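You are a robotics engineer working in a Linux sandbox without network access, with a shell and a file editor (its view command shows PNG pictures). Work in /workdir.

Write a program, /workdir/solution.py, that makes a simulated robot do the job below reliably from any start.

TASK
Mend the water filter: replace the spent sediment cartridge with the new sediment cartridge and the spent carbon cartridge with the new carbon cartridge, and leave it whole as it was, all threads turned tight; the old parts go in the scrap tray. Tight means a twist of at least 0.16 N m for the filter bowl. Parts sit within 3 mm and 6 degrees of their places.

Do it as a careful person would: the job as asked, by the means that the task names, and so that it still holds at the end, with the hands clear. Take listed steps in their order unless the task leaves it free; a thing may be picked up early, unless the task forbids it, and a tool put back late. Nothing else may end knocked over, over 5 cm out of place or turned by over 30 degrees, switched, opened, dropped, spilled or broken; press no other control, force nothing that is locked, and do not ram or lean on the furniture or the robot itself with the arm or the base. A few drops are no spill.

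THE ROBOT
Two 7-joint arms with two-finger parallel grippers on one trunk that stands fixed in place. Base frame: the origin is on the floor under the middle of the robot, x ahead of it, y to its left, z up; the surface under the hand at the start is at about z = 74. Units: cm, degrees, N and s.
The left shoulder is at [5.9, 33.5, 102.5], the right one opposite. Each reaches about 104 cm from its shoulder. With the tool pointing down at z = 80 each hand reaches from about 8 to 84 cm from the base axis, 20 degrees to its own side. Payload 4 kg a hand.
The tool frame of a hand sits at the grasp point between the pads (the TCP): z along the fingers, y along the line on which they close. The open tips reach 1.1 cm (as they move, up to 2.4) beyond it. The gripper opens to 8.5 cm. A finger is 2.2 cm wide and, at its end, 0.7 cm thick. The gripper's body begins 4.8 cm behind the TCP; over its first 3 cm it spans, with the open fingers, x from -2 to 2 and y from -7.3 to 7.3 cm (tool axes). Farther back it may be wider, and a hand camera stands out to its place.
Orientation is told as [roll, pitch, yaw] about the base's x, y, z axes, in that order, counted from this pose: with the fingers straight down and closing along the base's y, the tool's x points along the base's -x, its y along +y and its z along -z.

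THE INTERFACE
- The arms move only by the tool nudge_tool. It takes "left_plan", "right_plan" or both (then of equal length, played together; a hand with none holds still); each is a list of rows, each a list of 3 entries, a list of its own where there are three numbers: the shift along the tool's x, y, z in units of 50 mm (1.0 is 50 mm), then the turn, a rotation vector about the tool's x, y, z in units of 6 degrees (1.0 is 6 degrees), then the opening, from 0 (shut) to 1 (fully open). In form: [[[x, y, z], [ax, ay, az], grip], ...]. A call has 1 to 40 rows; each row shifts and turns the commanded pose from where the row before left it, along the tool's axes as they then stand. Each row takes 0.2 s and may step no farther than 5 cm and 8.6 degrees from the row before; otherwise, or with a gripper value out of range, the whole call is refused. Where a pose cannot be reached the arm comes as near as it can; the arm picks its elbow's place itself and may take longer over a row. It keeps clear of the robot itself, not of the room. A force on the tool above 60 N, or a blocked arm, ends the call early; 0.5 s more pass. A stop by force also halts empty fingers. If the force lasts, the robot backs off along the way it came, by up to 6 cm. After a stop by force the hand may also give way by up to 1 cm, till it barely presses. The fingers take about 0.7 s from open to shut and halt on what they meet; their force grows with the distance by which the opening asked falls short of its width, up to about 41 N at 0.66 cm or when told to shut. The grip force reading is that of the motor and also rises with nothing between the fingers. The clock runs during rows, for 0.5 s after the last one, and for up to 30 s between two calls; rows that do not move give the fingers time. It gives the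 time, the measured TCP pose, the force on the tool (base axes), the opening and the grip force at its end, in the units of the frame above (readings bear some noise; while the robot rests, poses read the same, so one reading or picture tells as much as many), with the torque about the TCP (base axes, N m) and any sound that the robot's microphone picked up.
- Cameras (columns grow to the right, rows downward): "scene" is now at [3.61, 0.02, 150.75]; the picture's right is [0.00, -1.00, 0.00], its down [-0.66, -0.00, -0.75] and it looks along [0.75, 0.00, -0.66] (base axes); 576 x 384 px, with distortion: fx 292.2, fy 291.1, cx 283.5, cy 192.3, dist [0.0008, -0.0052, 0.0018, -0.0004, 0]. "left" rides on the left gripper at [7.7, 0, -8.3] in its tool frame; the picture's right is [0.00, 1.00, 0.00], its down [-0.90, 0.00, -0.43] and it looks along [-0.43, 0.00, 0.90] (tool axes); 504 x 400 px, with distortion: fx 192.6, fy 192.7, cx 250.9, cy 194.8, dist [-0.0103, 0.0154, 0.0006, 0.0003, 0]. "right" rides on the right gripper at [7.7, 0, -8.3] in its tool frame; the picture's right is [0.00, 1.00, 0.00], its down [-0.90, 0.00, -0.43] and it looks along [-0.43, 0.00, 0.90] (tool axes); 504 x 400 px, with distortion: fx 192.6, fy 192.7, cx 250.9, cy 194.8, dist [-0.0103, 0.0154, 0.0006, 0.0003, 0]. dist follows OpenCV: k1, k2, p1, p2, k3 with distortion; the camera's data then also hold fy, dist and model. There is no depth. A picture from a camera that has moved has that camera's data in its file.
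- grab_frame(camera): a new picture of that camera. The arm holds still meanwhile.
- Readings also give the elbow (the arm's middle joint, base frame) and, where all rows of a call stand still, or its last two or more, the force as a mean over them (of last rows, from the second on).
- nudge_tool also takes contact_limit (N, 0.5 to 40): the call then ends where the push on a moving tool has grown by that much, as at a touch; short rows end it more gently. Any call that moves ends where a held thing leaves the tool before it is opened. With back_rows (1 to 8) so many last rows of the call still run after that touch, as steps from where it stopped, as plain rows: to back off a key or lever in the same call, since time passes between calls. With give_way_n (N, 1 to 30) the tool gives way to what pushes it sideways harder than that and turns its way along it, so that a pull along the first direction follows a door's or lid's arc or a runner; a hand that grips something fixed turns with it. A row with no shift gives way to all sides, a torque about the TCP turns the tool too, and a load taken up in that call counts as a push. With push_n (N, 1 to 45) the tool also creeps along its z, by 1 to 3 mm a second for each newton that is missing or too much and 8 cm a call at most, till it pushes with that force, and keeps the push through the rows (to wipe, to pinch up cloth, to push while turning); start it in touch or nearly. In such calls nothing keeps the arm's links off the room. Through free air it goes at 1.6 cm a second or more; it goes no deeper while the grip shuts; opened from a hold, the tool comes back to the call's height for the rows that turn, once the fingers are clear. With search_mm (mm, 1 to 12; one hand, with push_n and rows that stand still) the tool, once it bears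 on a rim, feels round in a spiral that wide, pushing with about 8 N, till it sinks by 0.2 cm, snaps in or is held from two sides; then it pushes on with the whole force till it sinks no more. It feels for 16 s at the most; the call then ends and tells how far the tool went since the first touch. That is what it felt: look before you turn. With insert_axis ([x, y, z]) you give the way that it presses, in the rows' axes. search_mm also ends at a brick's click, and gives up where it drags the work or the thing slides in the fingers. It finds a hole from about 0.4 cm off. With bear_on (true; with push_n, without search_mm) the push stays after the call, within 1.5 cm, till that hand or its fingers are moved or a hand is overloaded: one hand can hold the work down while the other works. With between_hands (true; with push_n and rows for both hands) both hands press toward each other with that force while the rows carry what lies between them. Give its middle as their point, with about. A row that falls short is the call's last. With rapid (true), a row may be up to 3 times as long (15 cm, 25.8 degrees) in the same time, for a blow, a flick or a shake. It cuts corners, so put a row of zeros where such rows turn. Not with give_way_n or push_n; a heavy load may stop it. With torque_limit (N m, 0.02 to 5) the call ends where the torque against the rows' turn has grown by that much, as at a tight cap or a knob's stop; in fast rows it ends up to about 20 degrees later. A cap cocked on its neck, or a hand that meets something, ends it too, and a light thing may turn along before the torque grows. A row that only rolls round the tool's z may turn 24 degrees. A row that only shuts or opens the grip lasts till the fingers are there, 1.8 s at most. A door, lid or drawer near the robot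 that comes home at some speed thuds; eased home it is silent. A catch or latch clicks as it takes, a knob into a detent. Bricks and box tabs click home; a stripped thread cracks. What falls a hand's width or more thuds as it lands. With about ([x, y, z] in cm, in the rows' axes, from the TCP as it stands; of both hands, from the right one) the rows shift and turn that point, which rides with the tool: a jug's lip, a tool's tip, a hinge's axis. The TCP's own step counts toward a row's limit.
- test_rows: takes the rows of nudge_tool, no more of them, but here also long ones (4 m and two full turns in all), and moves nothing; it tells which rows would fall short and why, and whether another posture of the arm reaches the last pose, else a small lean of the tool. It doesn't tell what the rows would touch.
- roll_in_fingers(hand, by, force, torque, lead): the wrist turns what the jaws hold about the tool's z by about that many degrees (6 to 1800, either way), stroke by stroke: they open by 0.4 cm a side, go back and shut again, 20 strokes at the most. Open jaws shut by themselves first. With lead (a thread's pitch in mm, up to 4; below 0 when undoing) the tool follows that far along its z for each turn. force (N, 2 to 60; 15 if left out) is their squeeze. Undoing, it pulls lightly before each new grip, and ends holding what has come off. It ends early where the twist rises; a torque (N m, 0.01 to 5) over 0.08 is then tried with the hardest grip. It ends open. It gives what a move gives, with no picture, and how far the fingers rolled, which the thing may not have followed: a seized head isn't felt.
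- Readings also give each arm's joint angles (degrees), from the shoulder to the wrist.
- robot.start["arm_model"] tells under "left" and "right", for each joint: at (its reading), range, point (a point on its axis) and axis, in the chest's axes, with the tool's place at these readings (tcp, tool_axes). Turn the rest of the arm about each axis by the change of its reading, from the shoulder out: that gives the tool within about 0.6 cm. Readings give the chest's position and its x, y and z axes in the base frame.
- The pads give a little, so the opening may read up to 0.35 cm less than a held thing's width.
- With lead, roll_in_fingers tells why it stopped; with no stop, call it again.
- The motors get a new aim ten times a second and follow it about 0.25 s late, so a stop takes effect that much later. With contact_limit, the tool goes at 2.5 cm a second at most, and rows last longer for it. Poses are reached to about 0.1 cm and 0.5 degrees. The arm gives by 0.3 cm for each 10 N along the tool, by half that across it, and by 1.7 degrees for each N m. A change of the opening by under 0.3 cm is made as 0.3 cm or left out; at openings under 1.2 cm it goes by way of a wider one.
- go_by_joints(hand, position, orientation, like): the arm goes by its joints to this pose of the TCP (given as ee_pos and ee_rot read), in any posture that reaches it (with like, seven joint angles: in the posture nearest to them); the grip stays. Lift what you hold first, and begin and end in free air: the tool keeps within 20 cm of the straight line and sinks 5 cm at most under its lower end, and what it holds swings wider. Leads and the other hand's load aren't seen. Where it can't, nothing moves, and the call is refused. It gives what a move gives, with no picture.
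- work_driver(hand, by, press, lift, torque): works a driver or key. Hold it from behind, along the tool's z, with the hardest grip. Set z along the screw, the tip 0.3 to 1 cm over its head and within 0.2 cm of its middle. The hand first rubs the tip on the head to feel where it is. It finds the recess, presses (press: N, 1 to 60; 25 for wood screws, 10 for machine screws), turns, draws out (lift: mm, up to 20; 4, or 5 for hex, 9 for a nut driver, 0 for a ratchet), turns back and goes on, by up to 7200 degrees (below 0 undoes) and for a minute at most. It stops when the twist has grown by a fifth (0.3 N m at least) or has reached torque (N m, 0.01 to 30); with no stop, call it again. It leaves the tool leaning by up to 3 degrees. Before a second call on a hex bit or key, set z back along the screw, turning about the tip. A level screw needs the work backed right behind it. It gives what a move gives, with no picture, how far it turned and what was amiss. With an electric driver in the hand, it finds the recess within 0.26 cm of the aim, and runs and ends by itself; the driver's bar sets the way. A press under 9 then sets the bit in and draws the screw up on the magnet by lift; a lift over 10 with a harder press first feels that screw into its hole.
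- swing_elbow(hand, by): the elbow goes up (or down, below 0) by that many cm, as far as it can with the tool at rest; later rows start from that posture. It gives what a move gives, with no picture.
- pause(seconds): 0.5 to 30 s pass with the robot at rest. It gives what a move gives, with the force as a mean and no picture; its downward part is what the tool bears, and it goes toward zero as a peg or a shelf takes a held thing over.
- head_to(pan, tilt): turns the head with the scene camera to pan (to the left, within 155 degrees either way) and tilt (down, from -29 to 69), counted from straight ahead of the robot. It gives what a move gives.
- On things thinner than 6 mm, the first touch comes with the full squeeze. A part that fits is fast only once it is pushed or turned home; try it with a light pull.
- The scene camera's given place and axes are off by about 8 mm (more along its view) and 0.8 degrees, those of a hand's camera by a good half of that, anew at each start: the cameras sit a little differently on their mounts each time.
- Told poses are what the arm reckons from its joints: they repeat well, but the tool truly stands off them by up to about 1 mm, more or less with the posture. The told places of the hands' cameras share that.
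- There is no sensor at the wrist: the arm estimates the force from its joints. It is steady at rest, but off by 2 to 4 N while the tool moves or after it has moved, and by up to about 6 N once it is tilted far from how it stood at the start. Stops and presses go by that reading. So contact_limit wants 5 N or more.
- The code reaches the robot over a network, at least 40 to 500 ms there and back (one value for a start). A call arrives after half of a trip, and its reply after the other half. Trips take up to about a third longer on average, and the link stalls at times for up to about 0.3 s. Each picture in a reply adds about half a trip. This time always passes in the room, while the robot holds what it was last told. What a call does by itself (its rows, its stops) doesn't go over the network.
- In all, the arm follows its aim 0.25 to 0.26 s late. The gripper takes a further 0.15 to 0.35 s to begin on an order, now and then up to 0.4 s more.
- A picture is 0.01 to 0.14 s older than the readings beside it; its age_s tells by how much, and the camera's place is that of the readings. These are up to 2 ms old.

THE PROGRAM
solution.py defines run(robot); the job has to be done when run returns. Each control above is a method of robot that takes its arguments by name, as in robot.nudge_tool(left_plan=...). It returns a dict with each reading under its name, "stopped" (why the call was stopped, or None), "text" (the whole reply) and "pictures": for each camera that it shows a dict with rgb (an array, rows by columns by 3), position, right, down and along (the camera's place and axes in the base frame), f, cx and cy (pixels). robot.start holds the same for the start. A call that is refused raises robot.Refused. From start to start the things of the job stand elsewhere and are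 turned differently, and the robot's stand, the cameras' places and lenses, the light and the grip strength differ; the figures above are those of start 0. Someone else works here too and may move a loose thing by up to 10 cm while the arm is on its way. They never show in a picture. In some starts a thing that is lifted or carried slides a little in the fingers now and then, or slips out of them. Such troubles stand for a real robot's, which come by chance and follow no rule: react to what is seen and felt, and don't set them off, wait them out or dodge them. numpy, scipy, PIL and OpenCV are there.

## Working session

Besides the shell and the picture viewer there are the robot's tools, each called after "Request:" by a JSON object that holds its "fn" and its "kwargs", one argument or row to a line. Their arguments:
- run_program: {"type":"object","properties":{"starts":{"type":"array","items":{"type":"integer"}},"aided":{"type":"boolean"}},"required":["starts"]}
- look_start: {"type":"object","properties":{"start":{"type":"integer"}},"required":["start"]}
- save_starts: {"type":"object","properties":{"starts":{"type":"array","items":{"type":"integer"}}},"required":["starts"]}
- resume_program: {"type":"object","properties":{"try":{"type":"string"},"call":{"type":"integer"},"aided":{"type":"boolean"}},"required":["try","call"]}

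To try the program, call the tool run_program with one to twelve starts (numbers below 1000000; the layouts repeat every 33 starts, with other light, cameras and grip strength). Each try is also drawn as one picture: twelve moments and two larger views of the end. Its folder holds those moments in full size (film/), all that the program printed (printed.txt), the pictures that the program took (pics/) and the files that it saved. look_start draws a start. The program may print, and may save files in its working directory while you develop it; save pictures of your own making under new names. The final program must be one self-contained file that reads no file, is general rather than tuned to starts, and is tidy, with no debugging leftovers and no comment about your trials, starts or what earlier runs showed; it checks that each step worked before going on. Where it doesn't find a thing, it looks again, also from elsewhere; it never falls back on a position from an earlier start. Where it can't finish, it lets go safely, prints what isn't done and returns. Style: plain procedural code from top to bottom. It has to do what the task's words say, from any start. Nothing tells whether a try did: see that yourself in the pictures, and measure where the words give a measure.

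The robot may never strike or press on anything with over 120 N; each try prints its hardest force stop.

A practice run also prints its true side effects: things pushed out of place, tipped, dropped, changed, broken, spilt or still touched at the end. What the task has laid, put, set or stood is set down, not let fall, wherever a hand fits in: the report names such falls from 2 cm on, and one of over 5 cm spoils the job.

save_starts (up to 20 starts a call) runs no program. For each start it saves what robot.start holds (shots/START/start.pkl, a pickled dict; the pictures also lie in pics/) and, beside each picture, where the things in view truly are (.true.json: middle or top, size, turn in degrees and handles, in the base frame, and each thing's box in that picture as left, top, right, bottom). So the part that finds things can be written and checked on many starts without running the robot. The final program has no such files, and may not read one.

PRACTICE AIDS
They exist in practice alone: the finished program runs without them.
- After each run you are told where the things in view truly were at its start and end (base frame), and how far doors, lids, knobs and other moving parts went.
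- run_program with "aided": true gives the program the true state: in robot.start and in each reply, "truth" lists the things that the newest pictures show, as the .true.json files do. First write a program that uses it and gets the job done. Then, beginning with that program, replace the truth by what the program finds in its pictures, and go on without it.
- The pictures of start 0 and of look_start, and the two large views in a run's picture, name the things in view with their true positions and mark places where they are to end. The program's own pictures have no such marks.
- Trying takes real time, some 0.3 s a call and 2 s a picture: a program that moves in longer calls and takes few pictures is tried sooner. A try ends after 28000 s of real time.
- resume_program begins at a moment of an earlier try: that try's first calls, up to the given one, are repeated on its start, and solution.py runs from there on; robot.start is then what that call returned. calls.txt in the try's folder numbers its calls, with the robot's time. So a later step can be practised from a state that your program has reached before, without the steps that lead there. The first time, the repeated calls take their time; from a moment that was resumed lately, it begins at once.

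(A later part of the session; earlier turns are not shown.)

```bash
cd /workdir/dev; cat p_0head.py p_2arm.py
```

```text
"""Replace both cartridges of a two-stage water filter.

For each socket: unscrew the bowl and stand it on the table, lay the spent cartridge in the scrap
tray, seat the new one, and screw the bowl on again until it is felt to be tight.
Things are found by colour and measured by fitting the outlines of simple solids to the pictures.
Units: cm, degrees, N. The z of a bowl or a cartridge is its long axis, from foot to top.
"""
import cv2
import numpy as np
from scipy.spatial.transform import Rotation

TABLE = 74.0
SEATED = 8.9                   # heights over the table: the middle of a cartridge in its socket,
BOWL_HOME = 4.6                # the rim of a tight bowl,
BOWL_LOOSE = 5.5               # and the rim of one that only rests on the thread
HEADROOM = 89.0                # above this height a hand is clear of all but the leaflet
SOCKETS = {'sediment': -5.5, 'carbon': 5.5}
PITCH = 0.3
THREAD = 1090.0                # degrees from loose to tight
TIGHT = 0.3                    # N m, with a margin over what is asked
FULL_OPENING = 8.5
MAX_CROSSING = 26.0            # how far a hand may reach over to the other one's side
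MIN_SPAN, MAX_SPAN = 27.0, 72.4        # from shoulder to wrist, short of the elbow's ends
MIN_PITCH = 7.0                # of the upper arm; nearer to the vertical the shoulder flips over
SURE = 0.55                    # the least figure for which a fitted thing counts as seen
UP = np.array([0.0, 0.0, 1.0])
DOWN = np.diag([-1.0, 1.0, -1.0])
HANDS = {'left': 1, 'right': -1}

# Solids: (shape, centre, half sizes, colour). Those without a colour count only as obstacles.
MANIFOLD = [('box', (0, 0, 1.0), (11.47, 4.78, 0), 'steel'),
            ('box', (0, 0, 2.54), (9.18, 2.98, 1.5), 'dark'),
            ('box', (0, 0, 2.4), (11.2, 0.9, 0.9), None),
            ('tube', (-5.5, 0, 5.0), (2.2, 2.2, 1.2), None),
            ('tube', (5.5, 0, 5.0), (2.2, 2.2, 1.2), None)]
BOWL = [('tube', (0, 0, 0.9), (2.87, 2.87, 0.9), 'blue'),
        ('tube', (0, 0, 5.0), (2.15, 2.15, 4.25), 'glass')]
TRAY = ([('box', (0, 0, 1.75), (8.5, 7.0, 1.75), 'red'), ('box', (0, 0, 0.2), (8.0, 6.5, 0.2), None)]
        + [('box', (8.0 * side, 0, 1.7), (0.3, 6.8, 1.6), None) for side in (-1, 1)]
        + [('box', (0, 6.5 * side, 1.7), (8.3, 0.3, 1.6), None) for side in (-1, 1)])
LEAFLET = [('box', (0, 0, 0), (21.0, 15.0, 0), 'paper'), ('box', (0, -2, -4.3), (21.0, 12.0, 4.0), None)]
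TABLE_TOP = np.array([40.5, 60.0, 0.0])
WALL = [('box', (30, 67, 60), (53, 10, 60), None)]      # along the table's left edge, with a margin
RESTING_ARM = [('tube', (0, 0, 20), (10, 10, 22), None)]
FURNITURE = {'leaflet': LEAFLET, 'manifold': MANIFOLD, 'tray': TRAY}
CARTRIDGES = {'new sediment': 'white', 'new carbon': 'black', 'spent sediment': 'brown', 'spent carbon': 'grey'}
ROUNDING = {'dark': 0.4, 'blue': 0.22, **dict.fromkeys(CARTRIDGES.values(), 0.1)}      # radii of the solids' edges

things = {}                    # name -> dict(solids, centre, axes, holder, ...)
mounts = {camera: np.zeros(6) for camera in ('left', 'right', 'scene')}      # corrections to the cameras' places
wood_tint = {}
arms = {}
state = {}


class Mishap(Exception):
    """A step did not go as planned."""


class Refusal(Mishap):
    """The robot would not begin a move."""


# ---------------------------------------------------------------- geometry

def unit(v):
    return v / np.linalg.norm(v, axis=-1, keepdims=True)


def turn_about(axis, degrees):
    return Rotation.from_rotvec(np.multiply.outer(np.radians(degrees), axis)).as_matrix()


def level(heading):
    """The horizontal unit vector with this heading."""
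    return turn_about(UP, heading)[..., 0]


def heading_of(v):
    return np.degrees(np.arctan2(v[..., 1], v[..., 0]))


def wrapped(degrees):
    return (degrees + 180) % 360 - 180


def axes_around(z):
    """Right-handed axes with this z; their x is level."""
    x = unit(np.cross(UP if abs(z[2]) < 0.999 else [0, 1, 0], z))
    return np.column_stack([x, np.cross(z, x), z])


def ramp(x, low, high):
    return np.clip((x - low) / (high - low), 0, 1)


def solids_of(name):
    if name in CARTRIDGES:
        return [('tube', (0, 0, 0), (1.55, 1.55, 4.53), CARTRIDGES[name])]
    return FURNITURE.get(name, BOWL)


def new_thing(solids, centre, axes):
    return dict(solids=solids, centre=np.array(centre, float), axes=np.array(axes, float), holder=None, rough=True)


def distance_to_solid(thing, solid, points):
    shape, centre, half, _ = solid
    local = (points - thing['centre']) @ thing['axes'] - centre
    if shape == 'box':
        gap = np.abs(local) - half
    else:
        gap = np.stack([np.hypot(local[..., 0], local[..., 1]) - half[0], np.abs(local[..., 2]) - half[2]], -1)
    return np.linalg.norm(np.maximum(gap, 0), axis=-1) + np.minimum(gap.max(-1), 0)


def distance_to_things(others, points):
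    """The distance from each point to the nearest of these things; the tray's red hull is hollow."""
    nearest = np.full(points.shape[:-1], 99.0)
    for thing in others:
        for solid in thing['solids']:
            if solid[3] != 'red':
                nearest = np.minimum(nearest, distance_to_solid(thing, solid, points))
    return nearest


def tip_reach(opening):
    """How far the finger tips stand beyond the TCP."""
    return 2.4 - 1.3 * (max(opening - 0.8, 0) / 7.7) ** 2


def gripper_balls(opening):
    """Rows of x, y, z, radius in the tool frame that fill out the fingers, hand, camera and wrist."""
    tip, pad = tip_reach(opening), opening / 2
    balls = []
    for side in (-1, 1):
        balls += [(x, side * (pad + 0.35), tip - 0.25, 0.35) for x in (-0.85, 0, 0.85)]
        balls += [(x, side * (pad + r), tip - back, r) for x in (-0.6, 0.6) for back, r in ((1.1, 0.5), (2.0, 0.6), (3.0, 0.7))]
        balls += [(x, side * (pad + out), tip - back, r) for x in (-0.7, 0.7) for out, back, r in ((1.4, 4.3, 1.2), (2.2, 5.8, 1.3))]
        balls += [(x, side * (pad / 2 + 1.2), -4.9, 1.0) for x in (-1.0, 1.0)]
        balls += [(0, side * (pad / 2 + 3.4), -7.0, 2.0), (0, side * 1.6, -7.2, 2.4)]
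    balls += [(0, 0, z, 4.0) for z in (-10, -13)] + [(0, 0, z, 4.8) for z in (-17, -22, -27, -32)]
    balls += [(7.7, 0, -9.3, 2.4), (5.0, 0, -11.5, 2.0)] + [(5.8, y, -16.5, 2.6) for y in (-2.6, 0, 2.6)]
    return np.array(balls)


def load_balls(solids, centre, axes):
    """Balls along the walls of a bowl or cartridge in this pose."""
    points = [np.add(middle, (half[0] - 0.4) * level(angle) + z * (half[2] - 0.4) * UP)
              for _, middle, half, _ in solids for angle in range(0, 360, 60) for z in (-1, 0, 1)]
    return np.column_stack([points @ axes.T + centre, np.full(len(points), 0.5)])


# ---------------------------------------------------------------- what is where

def reading(hand, what):
    return state['readings'][f'{hand}_{what}']


def pose(holder):
    """The place and axes of a hand's TCP, or of a thing."""
    if holder in HANDS:
        return np.array(reading(holder, 'ee_pos'), float), Rotation.from_euler('xyz', reading(holder, 'ee_rot'), degrees=True).as_matrix() @ DOWN
    return things[holder]['centre'], things[holder]['axes']


def load_of(hand):
    return next((name for name, thing in things.items() if thing['holder'] == hand), None)


def follow_holders():
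    for thing in things.values():
        if thing['holder']:
            place, axes = pose(thing['holder'])
            thing['centre'], thing['axes'] = place + axes @ thing['local'][0], axes @ thing['local'][1]


def believe(name, found, rough=False):
    """Take over a measured pose."""
    thing = things[name]
    thing.update(centre=found['centre'], axes=found['axes'], rough=rough)
    if not rough:
        thing.pop('was', None)
    if thing['holder']:
        place, axes = pose(thing['holder'])
        thing['local'] = (found['centre'] - place) @ axes, axes.T @ found['axes']
    elif name in CARTRIDGES and abs(thing['axes'][2, 2]) < 0.07 and thing['centre'][2] < TABLE + 1.85 and not in_tray(name):
        thing.update(centre=np.r_[thing['centre'][:2], TABLE + 1.53], axes=axes_around(level(heading_of(thing['axes'][:, 2]))))
    elif 'bowl' in name and thing['axes'][2, 2] > 0.99 and thing['centre'][2] < TABLE + 0.5:
        thing.update(centre=np.r_[(thing['centre'] + thing['axes'][:, 2])[:2], TABLE], axes=np.eye(3))
    follow_holders()


def in_socket(name, height=None):
    """A part as it stands when it has just been put into or onto its socket."""
    place, axes = pose('manifold')
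    height = height or (SEATED if name in CARTRIDGES else BOWL_LOOSE)
    return new_thing(solids_of(name), place + axes @ [SOCKETS[kind_of(name)], 0, height], axes)


def mount(name, height=None):
    things[name]['holder'] = 'manifold'
    believe(name, in_socket(name, height))


def mounted(name):
    return things[name]['holder'] == 'manifold'


def in_tray(name):
    place, axes = pose('tray')
    return not things[name]['holder'] and (np.abs((things[name]['centre'] - place) @ axes) < [7.5, 6.0, 5.5]).all()


def kind_of(name):
    return next(kind for kind in SOCKETS if kind in name)


def balls_of(hand, opening=None):
    """The balls of a hand and its load, in the tool frame."""
    balls = gripper_balls(reading(hand, 'grip_width') if opening is None else opening)
    name = load_of(hand)
    return np.vstack([balls, load_balls(things[name]['solids'], *things[name]['local'])]) if name else balls


def placed(balls, places, axes):
    return places[..., None, :] + balls[:, :3] @ np.swapaxes(axes, -1, -2)


def clearance(balls, places, axes, others):
    """For each tool pose, the least gap between the balls and the things."""
    return (distance_to_things(others, placed(balls, places, axes)) - balls[:, 3]).min(-1)


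def lowest(balls, places, axes):
    return (placed(balls, places, axes)[..., 2] - balls[:, 3]).min(-1)


# ---------------------------------------------------------------- moving

def command(control, **arguments):
    robot = state['robot']
    try:
        reply = getattr(robot, control)(**arguments)
    except robot.Refused as refusal:
        raise Refusal(f'{control} was refused: {refusal}')
    if 'left_ee_pos' in reply:
        state['readings'] = reply
        follow_holders()
        for hand in HANDS:
            name = load_of(hand)
            if name and (reading(hand, 'grip_width') < 1.5 or 'left the tool' in (reply['stopped'] or '')):
                things[name].update(holder=None, rough=True, centre=np.r_[things[name]['centre'][:2], TABLE + 1.5])
                raise Mishap(f'the {name} slipped out of the fingers')
    return reply


def look(camera):
    picture = command('grab_frame', camera=camera)['pictures'][camera]
    balls = [(gripper_balls(reading(hand, 'grip_width')), hand) for hand in HANDS]
    return develop(picture, camera, np.vstack([np.column_stack([placed(b, *pose(hand)), b[:, 3]]) for b, hand in balls]))


def row(hand, shift=(0, 0, 0), turn=(0, 0, 0)):
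    return [[float(v) / 5 for v in shift], [float(v) / 6 for v in turn], arms[hand]['opening'] / FULL_OPENING]


def rows_through(hand, poses, stride=4.5, swing=8.0):
    """Rows from the present pose through these poses."""
    place, axes = pose(hand)
    rows = []
    for next_place, next_axes in poses:
        turn = Rotation.from_matrix(axes.T @ next_axes).as_rotvec()
        count = int(max(np.linalg.norm(next_place - place) / stride, np.degrees(np.linalg.norm(turn)) / swing)) + 1
        rows += [row(hand, (next_place - place) @ axes @ Rotation.from_rotvec(turn * k / count).as_matrix() / count,
                     np.degrees(turn) / count) for k in range(count)]
        place, axes = next_place, next_axes
    return rows


def play(hand, rows, **limits):
    """Play rows; True if one of the limits stopped them."""
    for first in range(0, len(rows), 40):
        reply = command('nudge_tool', **{f'{hand}_plan': rows[first:first + 40]}, **limits)
        if reply['stopped'] and limits and 'blocked' not in reply['stopped']:
            return True
        if reply['stopped'] or 'out of reach' in reply['text']:
            raise Mishap(f"the {hand} arm did not get through: {reply['stopped'] or 'out of reach'}")
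    return False


def within_reach(hand, rows):
    return 'fall short' not in command('test_rows', **{f'{hand}_plan': rows})['text']


def set_opening(hand, opening):
    arms[hand]['opening'] = min(float(opening), FULL_OPENING)
    play(hand, [row(hand)] * 2)


def settle_at(hand, place, axes):
    """Go to a nearby pose in free air, and make up for what the first move leaves."""
    for _ in range(3):
        now, now_axes = pose(hand)
        if np.linalg.norm(now - place) < 0.07 and np.abs(now_axes - axes).max() < 0.008:
            return
        play(hand, rows_through(hand, [(place, axes)], 2.0))


def feel_way(hand, place, axes, beyond=0.0, force=6):
    """Go straight to a place, or that far beyond it, unless something is touched twice at the same spot.

    Returns how far short of the place the tool stands.
    """
    way = unit(place - pose(hand)[0] + 1e-9)
    touched_at = None
    for _ in range(4):
        slow = min(1.2 if beyond else 0.3, (place - pose(hand)[0]) @ way)
        stops = np.linspace(-slow, beyond, int(max(slow + beyond, 0) / 0.16) + 2)
        stopped = play(hand, rows_through(hand, [(place + stop * way, axes) for stop in stops]), contact_limit=force)
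        short = (place - pose(hand)[0]) @ way
        if not stopped or short < 0.25 or touched_at is not None and abs(short - touched_at) < 0.35:
            break
        touched_at = short
        play(hand, rows_through(hand, [(pose(hand)[0] - 0.6 * way, axes)]))
    return short


def wrist_offset(hand, places, axes):
    return places - arms[hand]['lengths'][2] * axes[..., 2] - arms[hand]['shoulder']


def posture(hand, places, axes):
    """With the elbow up: the wrist's distance from the shoulder, its bend, its roll about the tool's z,
    the forearm's swivel, and the upper arm's pitch from the vertical."""
    upper, fore, _ = arms[hand]['lengths']
    offset = wrist_offset(hand, places, axes)
    span, out = np.linalg.norm(offset, axis=-1), unit(offset)
    dip, climb = (np.arccos(np.clip((span ** 2 + a ** 2 - b ** 2) / (2 * span * a), -1, 1)) for a, b in ((fore, upper), (upper, fore)))
    cos, sin = np.cos(dip)[..., None], np.sin(dip)[..., None]
    below = unit(out * out[..., 2:] - UP)
    tool = np.stack([below * cos - out * sin, np.cross(out, below), out * cos + below * sin], -2) @ axes
    return (span, np.degrees(np.arccos(np.clip(tool[..., 2, 2], -1, 1))), -heading_of(tool[..., 2, :]), heading_of(tool[..., 2]),
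            np.degrees(np.arccos(out[..., 2]) - climb))


def raise_elbow(hand):
    """Left to itself the elbow drifts sideways, towards the room or the end of a joint."""
    top = arms[hand]['shoulder'][2] + arms[hand]['lengths'][0] * np.cos(np.radians(posture(hand, *pose(hand))[4]))
    for _ in range(3):
        before = reading(hand, 'elbow')[2]
        if before > top - 1.0:
            return
        command('swing_elbow', hand=hand, by=30)
        if reading(hand, 'elbow')[2] < before + 0.2:
            return


def wrist_roll(hand):
    return reading(hand, 'joint angles')[6] * arms[hand]['signs'][1]


def rolls_along(hand, places, axes):
    """The wrist's roll to be expected along a path that starts at the present pose."""
    rolls = np.degrees(np.unwrap(np.radians(posture(hand, places, axes)[2])))
    return wrist_roll(hand) + rolls - rolls[0]


def room_to_rise(hand, places, axes, ways):
    """How far the tool can go along these ways before the arm is stretched out."""
    offset = wrist_offset(hand, places, axes)
    ahead = (offset * ways).sum(-1)
    return np.sqrt(np.maximum(ahead ** 2 + MAX_SPAN ** 2 - (offset ** 2).sum(-1), 0)) - ahead


def way_out(axes):
    """The steepest way up that keeps to the plane between the fingers."""
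    return unit(UP - axes[..., 1] * axes[..., 2:, 1])


def rise(hand):
    """Take the hand and its load straight up from among the things."""
    place, axes = pose(hand)
    way = way_out(axes)
    height = min(HEADROOM - lowest(balls_of(hand), place, axes), room_to_rise(hand, place, axes, way))
    if height > 0.7:
        play(hand, rows_through(hand, [(place + 1.5 * way * min(height / 3, 1), axes), (place + height * way, axes)], 2.0))


def lean_and_spin(axes):
    """A tool's orientation as a rotation vector that leans it, and its yaw before that."""
    lean = unit(np.cross(-UP, axes[:, 2]) + 1e-12) * np.arccos(np.clip(-axes[2, 2], -1, 1))
    return lean, heading_of((Rotation.from_rotvec(-lean).as_matrix() @ axes @ DOWN)[:, 0])


def routes(hand, goal, goal_axes):
    """Clear paths to a pose, from the straightest to those that go up, back towards the shoulder, or inwards."""
    start, start_axes = pose(hand)
    (lean, spin), (goal_lean, goal_spin) = lean_and_spin(start_axes), lean_and_spin(goal_axes)
    balls = balls_of(hand, max(reading(hand, 'grip_width'), arms[hand]['opening']))
    for up, back, inwards in ((0, 0, 0), (4, 0, 0), (0, 6, 0), (0, -6, 0), (2, 0, 9), (5, 8, 0), (10, 12, 0), (5, -8, 12), (5, 18, 0), (14, 22, 0)):
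        for turn in wrapped(goal_spin - spin) + np.array([0, -360, 360]):
            count = int(np.clip(max(np.linalg.norm(goal - start) / 4, abs(turn) / 7, np.linalg.norm(goal_lean - lean) * 9,
                                    up + abs(back) + inwards), 2, 36))
            share = np.linspace(0, 1, count + 1)[:, None]
            places = start + share * (goal - start)
            detour = back * unit((arms[hand]['shoulder'] - places) * [1, 1, 0]) + [0, -inwards * HANDS[hand], up]
            places = places + np.minimum(4 * np.minimum(share, 1 - share), 1) * detour
            axes = Rotation.from_rotvec(lean + share * (goal_lean - lean)).as_matrix() @ turn_about(UP, spin + share[:, 0] * turn) @ DOWN
            span, bend, _, _, pitch = posture(hand, places, axes)
            if abs(rolls_along(hand, places, axes)[-1]) > 200 or span.max() > MAX_SPAN + 0.5 or bend.max() > 120:
                continue
            margins = ((clearance(balls, places, axes, all_but(hand) + [other_arm(hand)]), 2.0, 0.1),
                       (lowest(balls, places, axes), HEADROOM - 0.5, 0.5), (span, MIN_SPAN, 0.5), (pitch, MIN_PITCH, 1.0),
                       (from_table_edge(places), 12.0 if load_of(hand) else -np.inf, 1.0))
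            if all(values.min() > min(wanted, values[0] - slack, values[-1] - slack) for values, wanted, slack in margins):
                yield list(zip(places[1:], axes[1:]))


def follow_route(hand, place, axes, onward=()):
    """Take the first route that the arm can follow, and the onward poses after it; False if there is none."""
    raise_elbow(hand)
    for path in routes(hand, place, axes):
        if within_reach(hand, rows_through(hand, path + list(onward), 99, 170)):
            for leg in np.array_split(np.arange(len(path)), len(path) // 18 + 1):
                play(hand, rows_through(hand, [path[k] for k in leg], 2.5 if load_of(hand) else 4.5) + [row(hand)])
                raise_elbow(hand)
            return True
    return False


def pointing_down(hand, place, roll, lean=0.0):
    """Tool axes over a place with this roll of the wrist, the fingers leaning away from the shoulder."""
    heading = heading_of(place - arms[hand]['shoulder'])
    return turn_about(level(heading - 90), lean) @ turn_about(UP, heading + 180 - roll) @ DOWN


def resting_place(hand):
    """It lies clear of the wall, and with a load over the table."""
    x, y, _ = things['table']['centre']
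    outwards = TABLE_TOP[1] + y * HANDS[hand]
    if load_of(hand):
        return np.array([max(x - 24, 50), min(35, outwards - 18) * HANDS[hand], 98])
    return np.array([42, min(44, outwards - 14) if hand == 'left' else -44, 95])


def other_arm(hand):
    return new_thing(RESTING_ARM, resting_place('left' if hand == 'right' else 'right'), np.eye(3))


def shoulder_flipped(hand):
    _, pitch, twist = reading(hand, 'joint angles')[:3]
    return pitch < 0 or abs(twist) > 100


def unwind(hand, wanted_roll):
    """Go by the joints to the plainest posture at the resting place: elbow up, fingers down."""
    swing_sign, roll_sign = arms[hand]['signs']
    for up, roll in ((0, wanted_roll), (0, 0), (7, 0), (4, 90), (4, -90)):
        place = resting_place(hand) + up * UP
        axes = pointing_down(hand, place, roll)
        _, bend, _, _, pitch = posture(hand, place, axes)
        joints = [swing_sign * heading_of(place - arms[hand]['shoulder']), pitch, 0, 180 - pitch - bend, 0, bend, roll_sign * roll]
        try:
            command('go_by_joints', hand=hand, position=place.tolist(), like=[float(angle) for angle in joints],
                    orientation=Rotation.from_matrix(axes @ DOWN).as_euler('xyz', degrees=True).tolist())
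            return
        except Refusal:
            continue
    raise Mishap(f'the {hand} arm cannot be unwound')


def park(hand):
    """Take a hand off to its own side, out of the way and out of the scene camera's view."""
    place = resting_place(hand)
    roll = np.clip(wrist_roll(hand), -120, 120)
    there = np.linalg.norm(pose(hand)[0] - place) < 3
    if not there:
        rise(hand)
        there = any(follow_route(hand, place, pointing_down(hand, place, roll + more)) for more in (0, 45, -45))
    if not there and not load_of(hand):
        follow_route(hand, pose(hand)[0] * [0.85, 0.85, 0] + 102 * UP, pose(hand)[1])
    if not there or shoulder_flipped(hand) and not load_of(hand):
        unwind(hand, roll)


def travel(hand, place, axes, onward=()):
    """Bring a hand to a pose above the things, from which it can go on to the onward poses."""
    for other in HANDS:
        if other != hand or shoulder_flipped(hand) and not load_of(hand):
            park(other)
    if np.linalg.norm(pose(hand)[0] - place) > 3:
        rise(hand)
    if not follow_route(hand, place, axes, onward):
        park(hand)
        unwind(hand, 0)
        if not follow_route(hand, place, axes, onward):
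            raise Mishap(f'the {hand} arm finds no way to {place.round()}')
```

```bash
cd /workdir/dev; cat p_4job.py
```

```text
# ---------------------------------------------------------------- taking and putting down

def aim_at(plan, centre, axis):
    """Adjust a plan's pose so that the part in it has this centre and axis."""
    now = plan['axes'] @ plan['local'][1][:, 2]
    plan['axes'] = Rotation.from_rotvec(np.cross(now, axis * np.sign(now @ axis))).as_matrix() @ plan['axes']
    plan['place'] = centre - plan['axes'] @ plan['local'][0]


def above(plan, height):
    return plan['place'] + height * way_out(plan['axes']), plan['axes']


def go_over(plan):
    state['pose tried'] = [hallmark(plan['place'], plan['axes'])]
    travel(plan['hand'], *above(plan, plan['rise']), onward=[above(plan, -0.5)])


def reach_for(name, plan):
    """Bring the open fingers round a part, looking at it twice on the way down."""
    hand, thing = plan['hand'], things[name]
    arms[hand]['opening'] = plan['opening']
    go_over(plan)
    for height in (6.0, 0.0):
        before = thing['centre']
        if not confirm([look(hand)], 'manifold' if mounted(name) else name, lenient=height > 0):
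            thing['rough'] = not mounted(name)
            raise Mishap(f'the {name} is not where it was')
        if np.linalg.norm(thing['centre'] - before) > 1.5:
            raise Mishap(f'the {name} has moved')
        aim_at(plan, thing['centre'], thing['axes'][:, 2])
        settle_at(hand, *above(plan, plan['rise'] if height else 6.0))
        short = feel_way(hand, *above(plan, height))
        if short > (0.4 if height or mounted(name) else 1.1):
            raise Mishap(f'something is in the way to the {name}')
    if short > 0.25:
        play(hand, rows_through(hand, [(pose(hand)[0] + 0.35 * UP, plan['axes'])]))


def close_on(hand, name):
    set_opening(hand, 0)
    if abs(reading(hand, 'grip_width') - width_of(name)) > 0.5:
        things[name].update(holder=None, rough=True)
        raise Mishap(f'the fingers missed the {name}')


def lift(name, hand):
    """Lift the part between the fingers, which have centred it; False if it is held back."""
    place, axes = pose(hand)
    thing = things[name]
    foot_down = np.copysign(1, -thing['axes'][:, 2] @ axes[:, 2])
    along = unit(thing['axes'][:, 2] @ axes * [1, 0, 1]) * (foot_down if name in CARTRIDGES else 1)
    if feel_way(hand, place + 2.2 * way_out(axes), axes) > 0.8:
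        settle_at(hand, place, axes)
        return False
    thing.update(holder=hand, local=((thing['centre'] - place) @ axes * [1, 0, 1],
                                     np.column_stack([np.cross([0, 1, 0], along), [0, 1, 0], along])))
    follow_holders()
    rise(hand)
    return True


def pick(name, where):
    """Take a part so that it can be put there, or failing that, on a handier spot of the table."""
    for things[name]['bound for'] in (where, 'table'):
        plan = plan_carry(name, things[name]['bound for'])
        if plan:
            break
        state['bad spots'].append(things[name]['centre'])
    else:
        raise Mishap(f'no hand can take the {name}')
    reach_for(name, plan)
    close_on(plan['hand'], name)
    if not lift(name, plan['hand']):
        raise Mishap(f'the {name} does not come up')


def measure_in_hand(view, name):
    """See how a part sits in the fingers now, for it may have slid or swung between them.

    A swing shows only where the camera looks well along the part.
    """
    thing = things[name]
    place, axes = pose(thing['holder'])
    y, along = axes[:, 1], thing['axes'][:, 2]
    if name in CARTRIDGES:
        view = dict(view, maps={CARTRIDGES[name]: 0.4 + 0.6 * view['maps'][CARTRIDGES[name]]})
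    end_on = abs(along @ unit(thing['centre'] - view['eye'])) > 0.68
    pads = thing['centre'] + along * ((place + axes[:, 2] - thing['centre']) @ along)
    swing = np.r_[y, np.cross(y, thing['centre'] - pads)]
    slide, across, aside = (np.r_[0, 0, 0, way] for way in (along, np.cross(y, along), y))
    freedom = np.array([(0.03 if end_on else 0.006) * swing, 0.3 * slide, 0.04 * across, 0.05 * aside, np.r_[0.01 * across[3:], 0, 0, 0]])
    best, best_share, _ = fit([view], thing, freedom, reaches=(5, 4, 3, 3))
    if best_share < 0.75:
        swings = (0, -0.12, 0.12, -0.25, 0.25, -0.4, 0.4) if end_on else (0,)
        for step in [a * swing + b * slide for a in swings for b in (0, -0.7, 0.7, -1.4, 1.4, -2.1, 2.1)]:
            found, share, count = fit([view], shifted(thing, step), freedom, reaches=(8, 6, 4, 3, 3))
            if share > max(best_share + 0.15, 0.7) and count > 20:
                best, best_share = found, share
    if best_share >= SURE:
        believe(name, best)
    return best_share


def hover_over_goal(name, where):
    """Bring a held part over its goal, as both are seen from there."""
    thing = things[name]
    hand = thing['holder']
    measure_in_hand(look(hand), name)
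    for _ in range(4):
        plan = best_pose(hand, name, thing['local'], width_of(name) + 1.1, goals(name, where), where)
        if not plan:
            thing['bound for'] = 'table'
            raise Mishap(f'the {name} cannot be brought to the {where} as it is held')
        go_over(plan)
        view = look(hand)
        goal = plan['place'] + plan['axes'] @ plan['local'][0]
        measure_in_hand(view, name)
        moved = np.linalg.norm(thing['local'][0] - plan['local'][0]) + 5 * np.linalg.norm(thing['local'][1] - plan['local'][1])
        if where != 'table':
            base = 'tray' if where == 'tray' else 'manifold'
            place, axes = pose(base)
            if not confirm([view], base, lenient=True):
                raise Mishap(f'the {base} is not where it was')
            moved += np.linalg.norm(pose(base)[0] - place) + 5 * np.linalg.norm(pose(base)[1] - axes)
        if moved < 1.2:
            axis = plan['axes'] @ plan['local'][1][:, 2]
            plan['local'] = thing['local']
            aim_at(plan, in_socket(name)['centre'] if where == 'socket' else goal, axis)
            settle_at(hand, *above(plan, plan['rise']))
            return plan
    raise Mishap(f'the {where} or the {name} keeps moving')


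def lower_into_socket(name, plan):
    """Lower a part to just over the socket's neck, look once more, and feel it home."""
    hand = plan['hand']
    if feel_way(hand, *above(plan, 2.6)) > 0.4:
        raise Mishap(f'the {name} is stopped high over its socket')
    across = plan['axes'][:, 1]
    for ahead, aside in ((0, 0), (0.45, 0), (-0.45, 0), (0, 0.35), (0, -0.35), (0.9, 0), (-0.9, 0)):
        view = look(hand)
        measure_in_hand(view, name)
        if not confirm([view], 'manifold') or np.linalg.norm(in_socket(name)['centre'] - things[name]['centre']) > 5:
            raise Mishap('the manifold is not where it was')
        if np.abs(things[name]['local'][1] - plan['local'][1]).max() > 0.15:
            raise Mishap(f'the {name} has swung in the fingers')
        plan['local'] = things[name]['local']
        aim_at(plan, in_socket(name)['centre'] + ahead * np.cross(across, UP) + aside * across, UP)
        settle_at(hand, *above(plan, 2.6))
        short = feel_way(hand, *above(plan, 0), beyond=0.8, force=13)
        if short < (0.9 if name in CARTRIDGES else 1.1):
            return
        play(hand, rows_through(hand, [above(plan, 2.6)], 1.5))
    things[name]['bound for'] = 'table'
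    raise Mishap(f'the {name} does not go home')


def put(name):
    """Put the held part where it is bound for, let go, and see that it stays."""
    thing = things[name]
    hand, where = thing['holder'], thing['bound for']
    plan = hover_over_goal(name, where)
    if where == 'socket':
        lower_into_socket(name, plan)
    elif feel_way(hand, *above(plan, 0), beyond=1.2) > (1.5 if where == 'tray' else 0.75):
        state['bad spots'].append(thing['centre'])
        raise Mishap(f'something is under the {name}')
    thing.update(holder=None, rough=True)
    set_opening(hand, plan['opening'])
    rise(hand)
    views = [look(hand)]
    if where == 'socket':
        confirm_mounted(views, name)
    else:
        confirm(views, name)


# ---------------------------------------------------------------- the bowls' threads

def twist_rows(hand, degrees, step, pitch=0.0):
    """Rows that turn the tool about the vertical, clockwise from above, sinking by pitch for each turn."""
    axes = pose(hand)[1]
    axis = UP if axes[2, 2] < -0.998 else -axes[2]
    angles = np.linspace(0, degrees, int(abs(degrees) / step) + 2)
    shifts = np.diff(np.outer(angles * pitch / 360, axis).round(2), axis=0)
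    turns = np.diff(np.outer(angles, axis).round(1), axis=0)
    return [row(hand, shift, turn) for shift, turn in zip(shifts, turns)]


def room_to_twist(hand, name, way):
    """How many degrees the tool can turn about the vertical, clockwise (way 1) or back (-1)."""
    place, axes = pose(hand)
    angles = np.arange(0, 312, 4.0)
    places, turned = np.tile(place, (len(angles), 1)), turn_about(UP, -way * angles) @ axes
    span, bend, _, _, pitch = posture(hand, places, turned)
    free = (way * rolls_along(hand, places, turned) < 156) & (span < max(span[0] + 0.2, MAX_SPAN - 1.5)) & (bend < 112) & (pitch > MIN_PITCH)
    free &= clearance(gripper_balls(6.0), places, turned, obstacles(hand, name, places)) > 0.2
    room = angles[max(np.argmin(np.append(free, False)) - 1, 0)]
    while room > 10 and not within_reach(hand, twist_rows(hand, way * room, 20)):
        room *= 0.8
    return room


def twist_borne(hand):
    """Let go of the bowl; returns the clockwise twist that the fingers put on it, free of the reading's offset."""
    gripping = command('pause', seconds=0.5)[f'{hand}_ft_torque'][2]
    set_opening(hand, 5.9)
    return gripping - command('pause', seconds=0.5)[f'{hand}_ft_torque'][2]


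def wind_back(hand, name, way):
    """Turn the open hand back and grip the bowl anew; returns the length of the stroke that can follow."""
    raise_elbow(hand)
    upright = pose(hand)[1][2, 2] < -0.998
    play(hand, twist_rows(hand, -way * room_to_twist(hand, name, -way), 23.5 if upright else 8))
    stroke = room_to_twist(hand, name, way)
    if stroke < 30:
        raise Mishap(f'there is no room to turn the {name}')
    close_on(hand, name)
    return stroke


def note_turn(name, degrees):
    """Note that a bowl has been turned clockwise by so much."""
    bowl = things[name]
    sunk = np.diff(np.clip([bowl['turned'], bowl['turned'] + degrees], -200, THREAD))[0] * PITCH / 360
    bowl['turned'] += degrees
    mount(name, bowl['local'][0][2] - sunk)


def unscrew(name):
    """Undo a bowl and lift it off."""
    bowl = things[name]
    plan = plan_turning(name)
    hand = plan['hand']
    reach_for(name, plan)
    bowl['tight'] = False
    for _ in range(30):
        stroke = min(wind_back(hand, name, -1), max(bowl['turned'] + 110, 20))
        play(hand, twist_rows(hand, -stroke, 8, PITCH))
        note_turn(name, -stroke)
        if bowl['turned'] < -100:
            if lift(name, hand):
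                bowl.update({'turned': 0.0, 'cocked': False, 'bound for': 'table'})
                return
            note_turn(name, 300)
        if twist_borne(hand) < -0.25:
            note_turn(name, stroke)
    raise Mishap(f'the {name} does not come off')


def turn_until_resisted(hand, name, stroke):
    """Turn a gripped bowl clockwise, slowly near its seat; returns the degrees gone and whether it resists.

    A stop by torque leaves no twist standing, so single degrees follow it.
    """
    ahead = THREAD - 50 - things[name]['turned']
    degrees, step, limit = (min(stroke - 5, ahead), 8, 0.55) if ahead > 5 else (min(stroke - 5, 39), 1, 0.35)
    before, unloaded = pose(hand)[1], reading(hand, 'ft_torque')[2]
    stopped = play(hand, twist_rows(hand, degrees, step, PITCH), torque_limit=limit)
    if stopped:
        degrees += wrapped(-heading_of((pose(hand)[1] @ before.T)[:, 0]) - degrees + 150) - 150
    if stopped or reading(hand, 'ft_torque')[2] - unloaded > 0.2:
        for _ in range(5):
            if reading(hand, 'ft_torque')[2] - unloaded > TIGHT + 0.2:
                break
            play(hand, twist_rows(hand, 0.8, 1))
            degrees += 0.8
    return degrees, reading(hand, 'ft_torque')[2] - unloaded > 0.2


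def tighten(name):
    """Screw a bowl down until the fingers bear the twist that is asked, and see that it is right down.

    Single readings are noisy, so a small one has to be borne out by the one before.
    """
    bowl = things[name]
    plan = plan_turning(name)
    hand = plan['hand']
    reach_for(name, plan)
    stroke, twists, tight = 0, [0.0], False
    for _ in range(60):
        if stroke < 15:
            stroke = wind_back(hand, name, 1)
        elif arms[hand]['opening']:
            close_on(hand, name)
        degrees, resists = turn_until_resisted(hand, name, stroke)
        note_turn(name, degrees)
        stroke -= degrees
        if resists or stroke < 15:
            twists.append(twist_borne(hand))
            tight = twists[-1] >= 2 * TIGHT or twists[-1] >= TIGHT and sum(twists[-2:]) >= 2.4 * TIGHT
        if tight or bowl['turned'] > THREAD + 300:
            break
    if not tight:
        bowl['cocked'] = True
        raise Mishap(f'the {name} turns without getting tight')
    rise(hand)
    views = [look(hand)]
    confirm(views, 'manifold')
    home = in_socket(name, BOWL_HOME)
    found, sure = measure(views, name, home, leeway(0, 0.05, 0, 0.7))
    if bowl['turned'] < THREAD - 150 and (sure < SURE or found['centre'][2] - home['centre'][2] > 0.25):
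        bowl['cocked'] = True
        raise Mishap(f'the {name} went tight before it was down')
    bowl.update(tight=True, turned=THREAD)
    mount(name, BOWL_HOME)


# ---------------------------------------------------------------- the job

def next_step():
    """What is to be done next, by what is known of the things: (words, function, arguments), or None."""
    if not state['oriented']:
        return 'find the filter', get_bearings, ()
    for name in filter(None, map(load_of, HANDS)):
        return f"put the {name} down ({things[name]['bound for']})", put, (name,)
    for name, thing in things.items():
        if thing['rough'] and name != 'leaflet':
            return f'look at the {name}', inspect, (name,)
    for kind in SOCKETS:
        bowl, spent, new = f'{kind} bowl', f'spent {kind}', f'new {kind}'
        if mounted(bowl) and (not mounted(new) or things[bowl]['cocked']):
            return f'unscrew the {bowl}', unscrew, (bowl,)
        if not in_tray(spent):
            return f'take the {spent} cartridge', pick, (spent, 'tray')
        if not mounted(new):
            return f'take the {new} cartridge', pick, (new, 'socket')
        if not mounted(bowl):
            return f'take the {bowl}', pick, (bowl, 'socket')
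        if not things[bowl]['tight']:
            return f'tighten the {bowl}', tighten, (bowl,)
    if not state['checked']:
        return 'look the work over', check_work, ()
    return None


def check_work():
    survey()
    state['checked'] = True


def open_empty_hands():
    for hand in HANDS:
        if not load_of(hand) and arms[hand]['opening'] < 1:
            set_opening(hand, max(reading(hand, 'grip_width') + 1.6, 4.0))


def let_go_safely():
    """Set down whatever is still held, and take the hands away."""
    open_empty_hands()
    for hand in HANDS:
        name = load_of(hand)
        try:
            if name:
                things[name]['bound for'] = 'table'
                put(name)
        except Mishap:
            park(hand)
            place, axes = pose(hand)
            feel_way(hand, place - (place[2] - TABLE) * UP, axes)
            things[name]['holder'] = None
            set_opening(hand, FULL_OPENING)
        park(hand)


def report():
    for kind in SOCKETS:
        for done, words in ((in_tray(f'spent {kind}'), f'the spent {kind} cartridge is not in the scrap tray'),
                            (mounted(f'new {kind}'), f'the new {kind} cartridge is not in its socket'),
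                            (things[f'{kind} bowl']['tight'], f'the {kind} bowl is not screwed on tight')):
            if not done:
                print('Not done:', words)


def set_up(robot):
    """Read the arms' sizes. Until they are seen, the wall is taken to be close by and the things far off."""
    state.update({'robot': robot, 'readings': robot.start, 'oriented': False, 'checked': False, 'setbacks': 0,
                  'bad spots': [], 'failed poses': []})
    for hand in HANDS:
        model = robot.start['arm_model'][hand]
        joints = np.array([model['point'][1], model['point'][3], model['point'][5], model['tcp']])
        arms[hand] = dict(shoulder=joints[0] @ np.array(robot.start['chest axes']) + robot.start['chest position'],
                          lengths=np.linalg.norm(np.diff(joints, axis=0), axis=1), opening=FULL_OPENING, calibrated=False,
                          signs=np.sign([model['axis'][0][2], np.dot(model['axis'][6], model['tool_axes'][2])]))
    things['table'] = new_thing(WALL, [70, -14, TABLE], np.eye(3))
    for name in [*FURNITURE, *CARTRIDGES, 'sediment bowl', 'carbon bowl']:
        things[name] = new_thing(solids_of(name), [0, 500, TABLE], turn_about(UP, -90))
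    things['leaflet'].update(centre=np.array([0, 500, TABLE + 13.2]), axes=turn_about(UP, -90) @ turn_about([1, 0, 0], 60))
    for kind in SOCKETS:
        mount(f'spent {kind}')
        mount(f'{kind} bowl', BOWL_HOME)
        things[f'{kind} bowl'].update(turned=THREAD, tight=True, cocked=False)


def run(robot):
    set_up(robot)
    command('head_to', pan=0, tilt=53)
    unsettled = True
    for _ in range(90):
        try:
            if unsettled:
                open_empty_hands()
                survey()
                unsettled = False
            step = next_step()
            if not step:
                break
            words, action, arguments = step
            print(f"{state['readings']['time_s']:.0f} s: {words}")
            action(*arguments)
            state.pop('pose tried', None)
            if action in (put, tighten):
                state.update({'setbacks': 0, 'failed poses': []})
        except Mishap as mishap:
            print('   ', mishap)
            unsettled = True
            state['failed poses'] += state.pop('pose tried', [])
            state['setbacks'] += 1
            if state['setbacks'] > 7:
                break
    try:
        let_go_safely()
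    except Mishap as mishap:
        print('   ', mishap)
    report()
```

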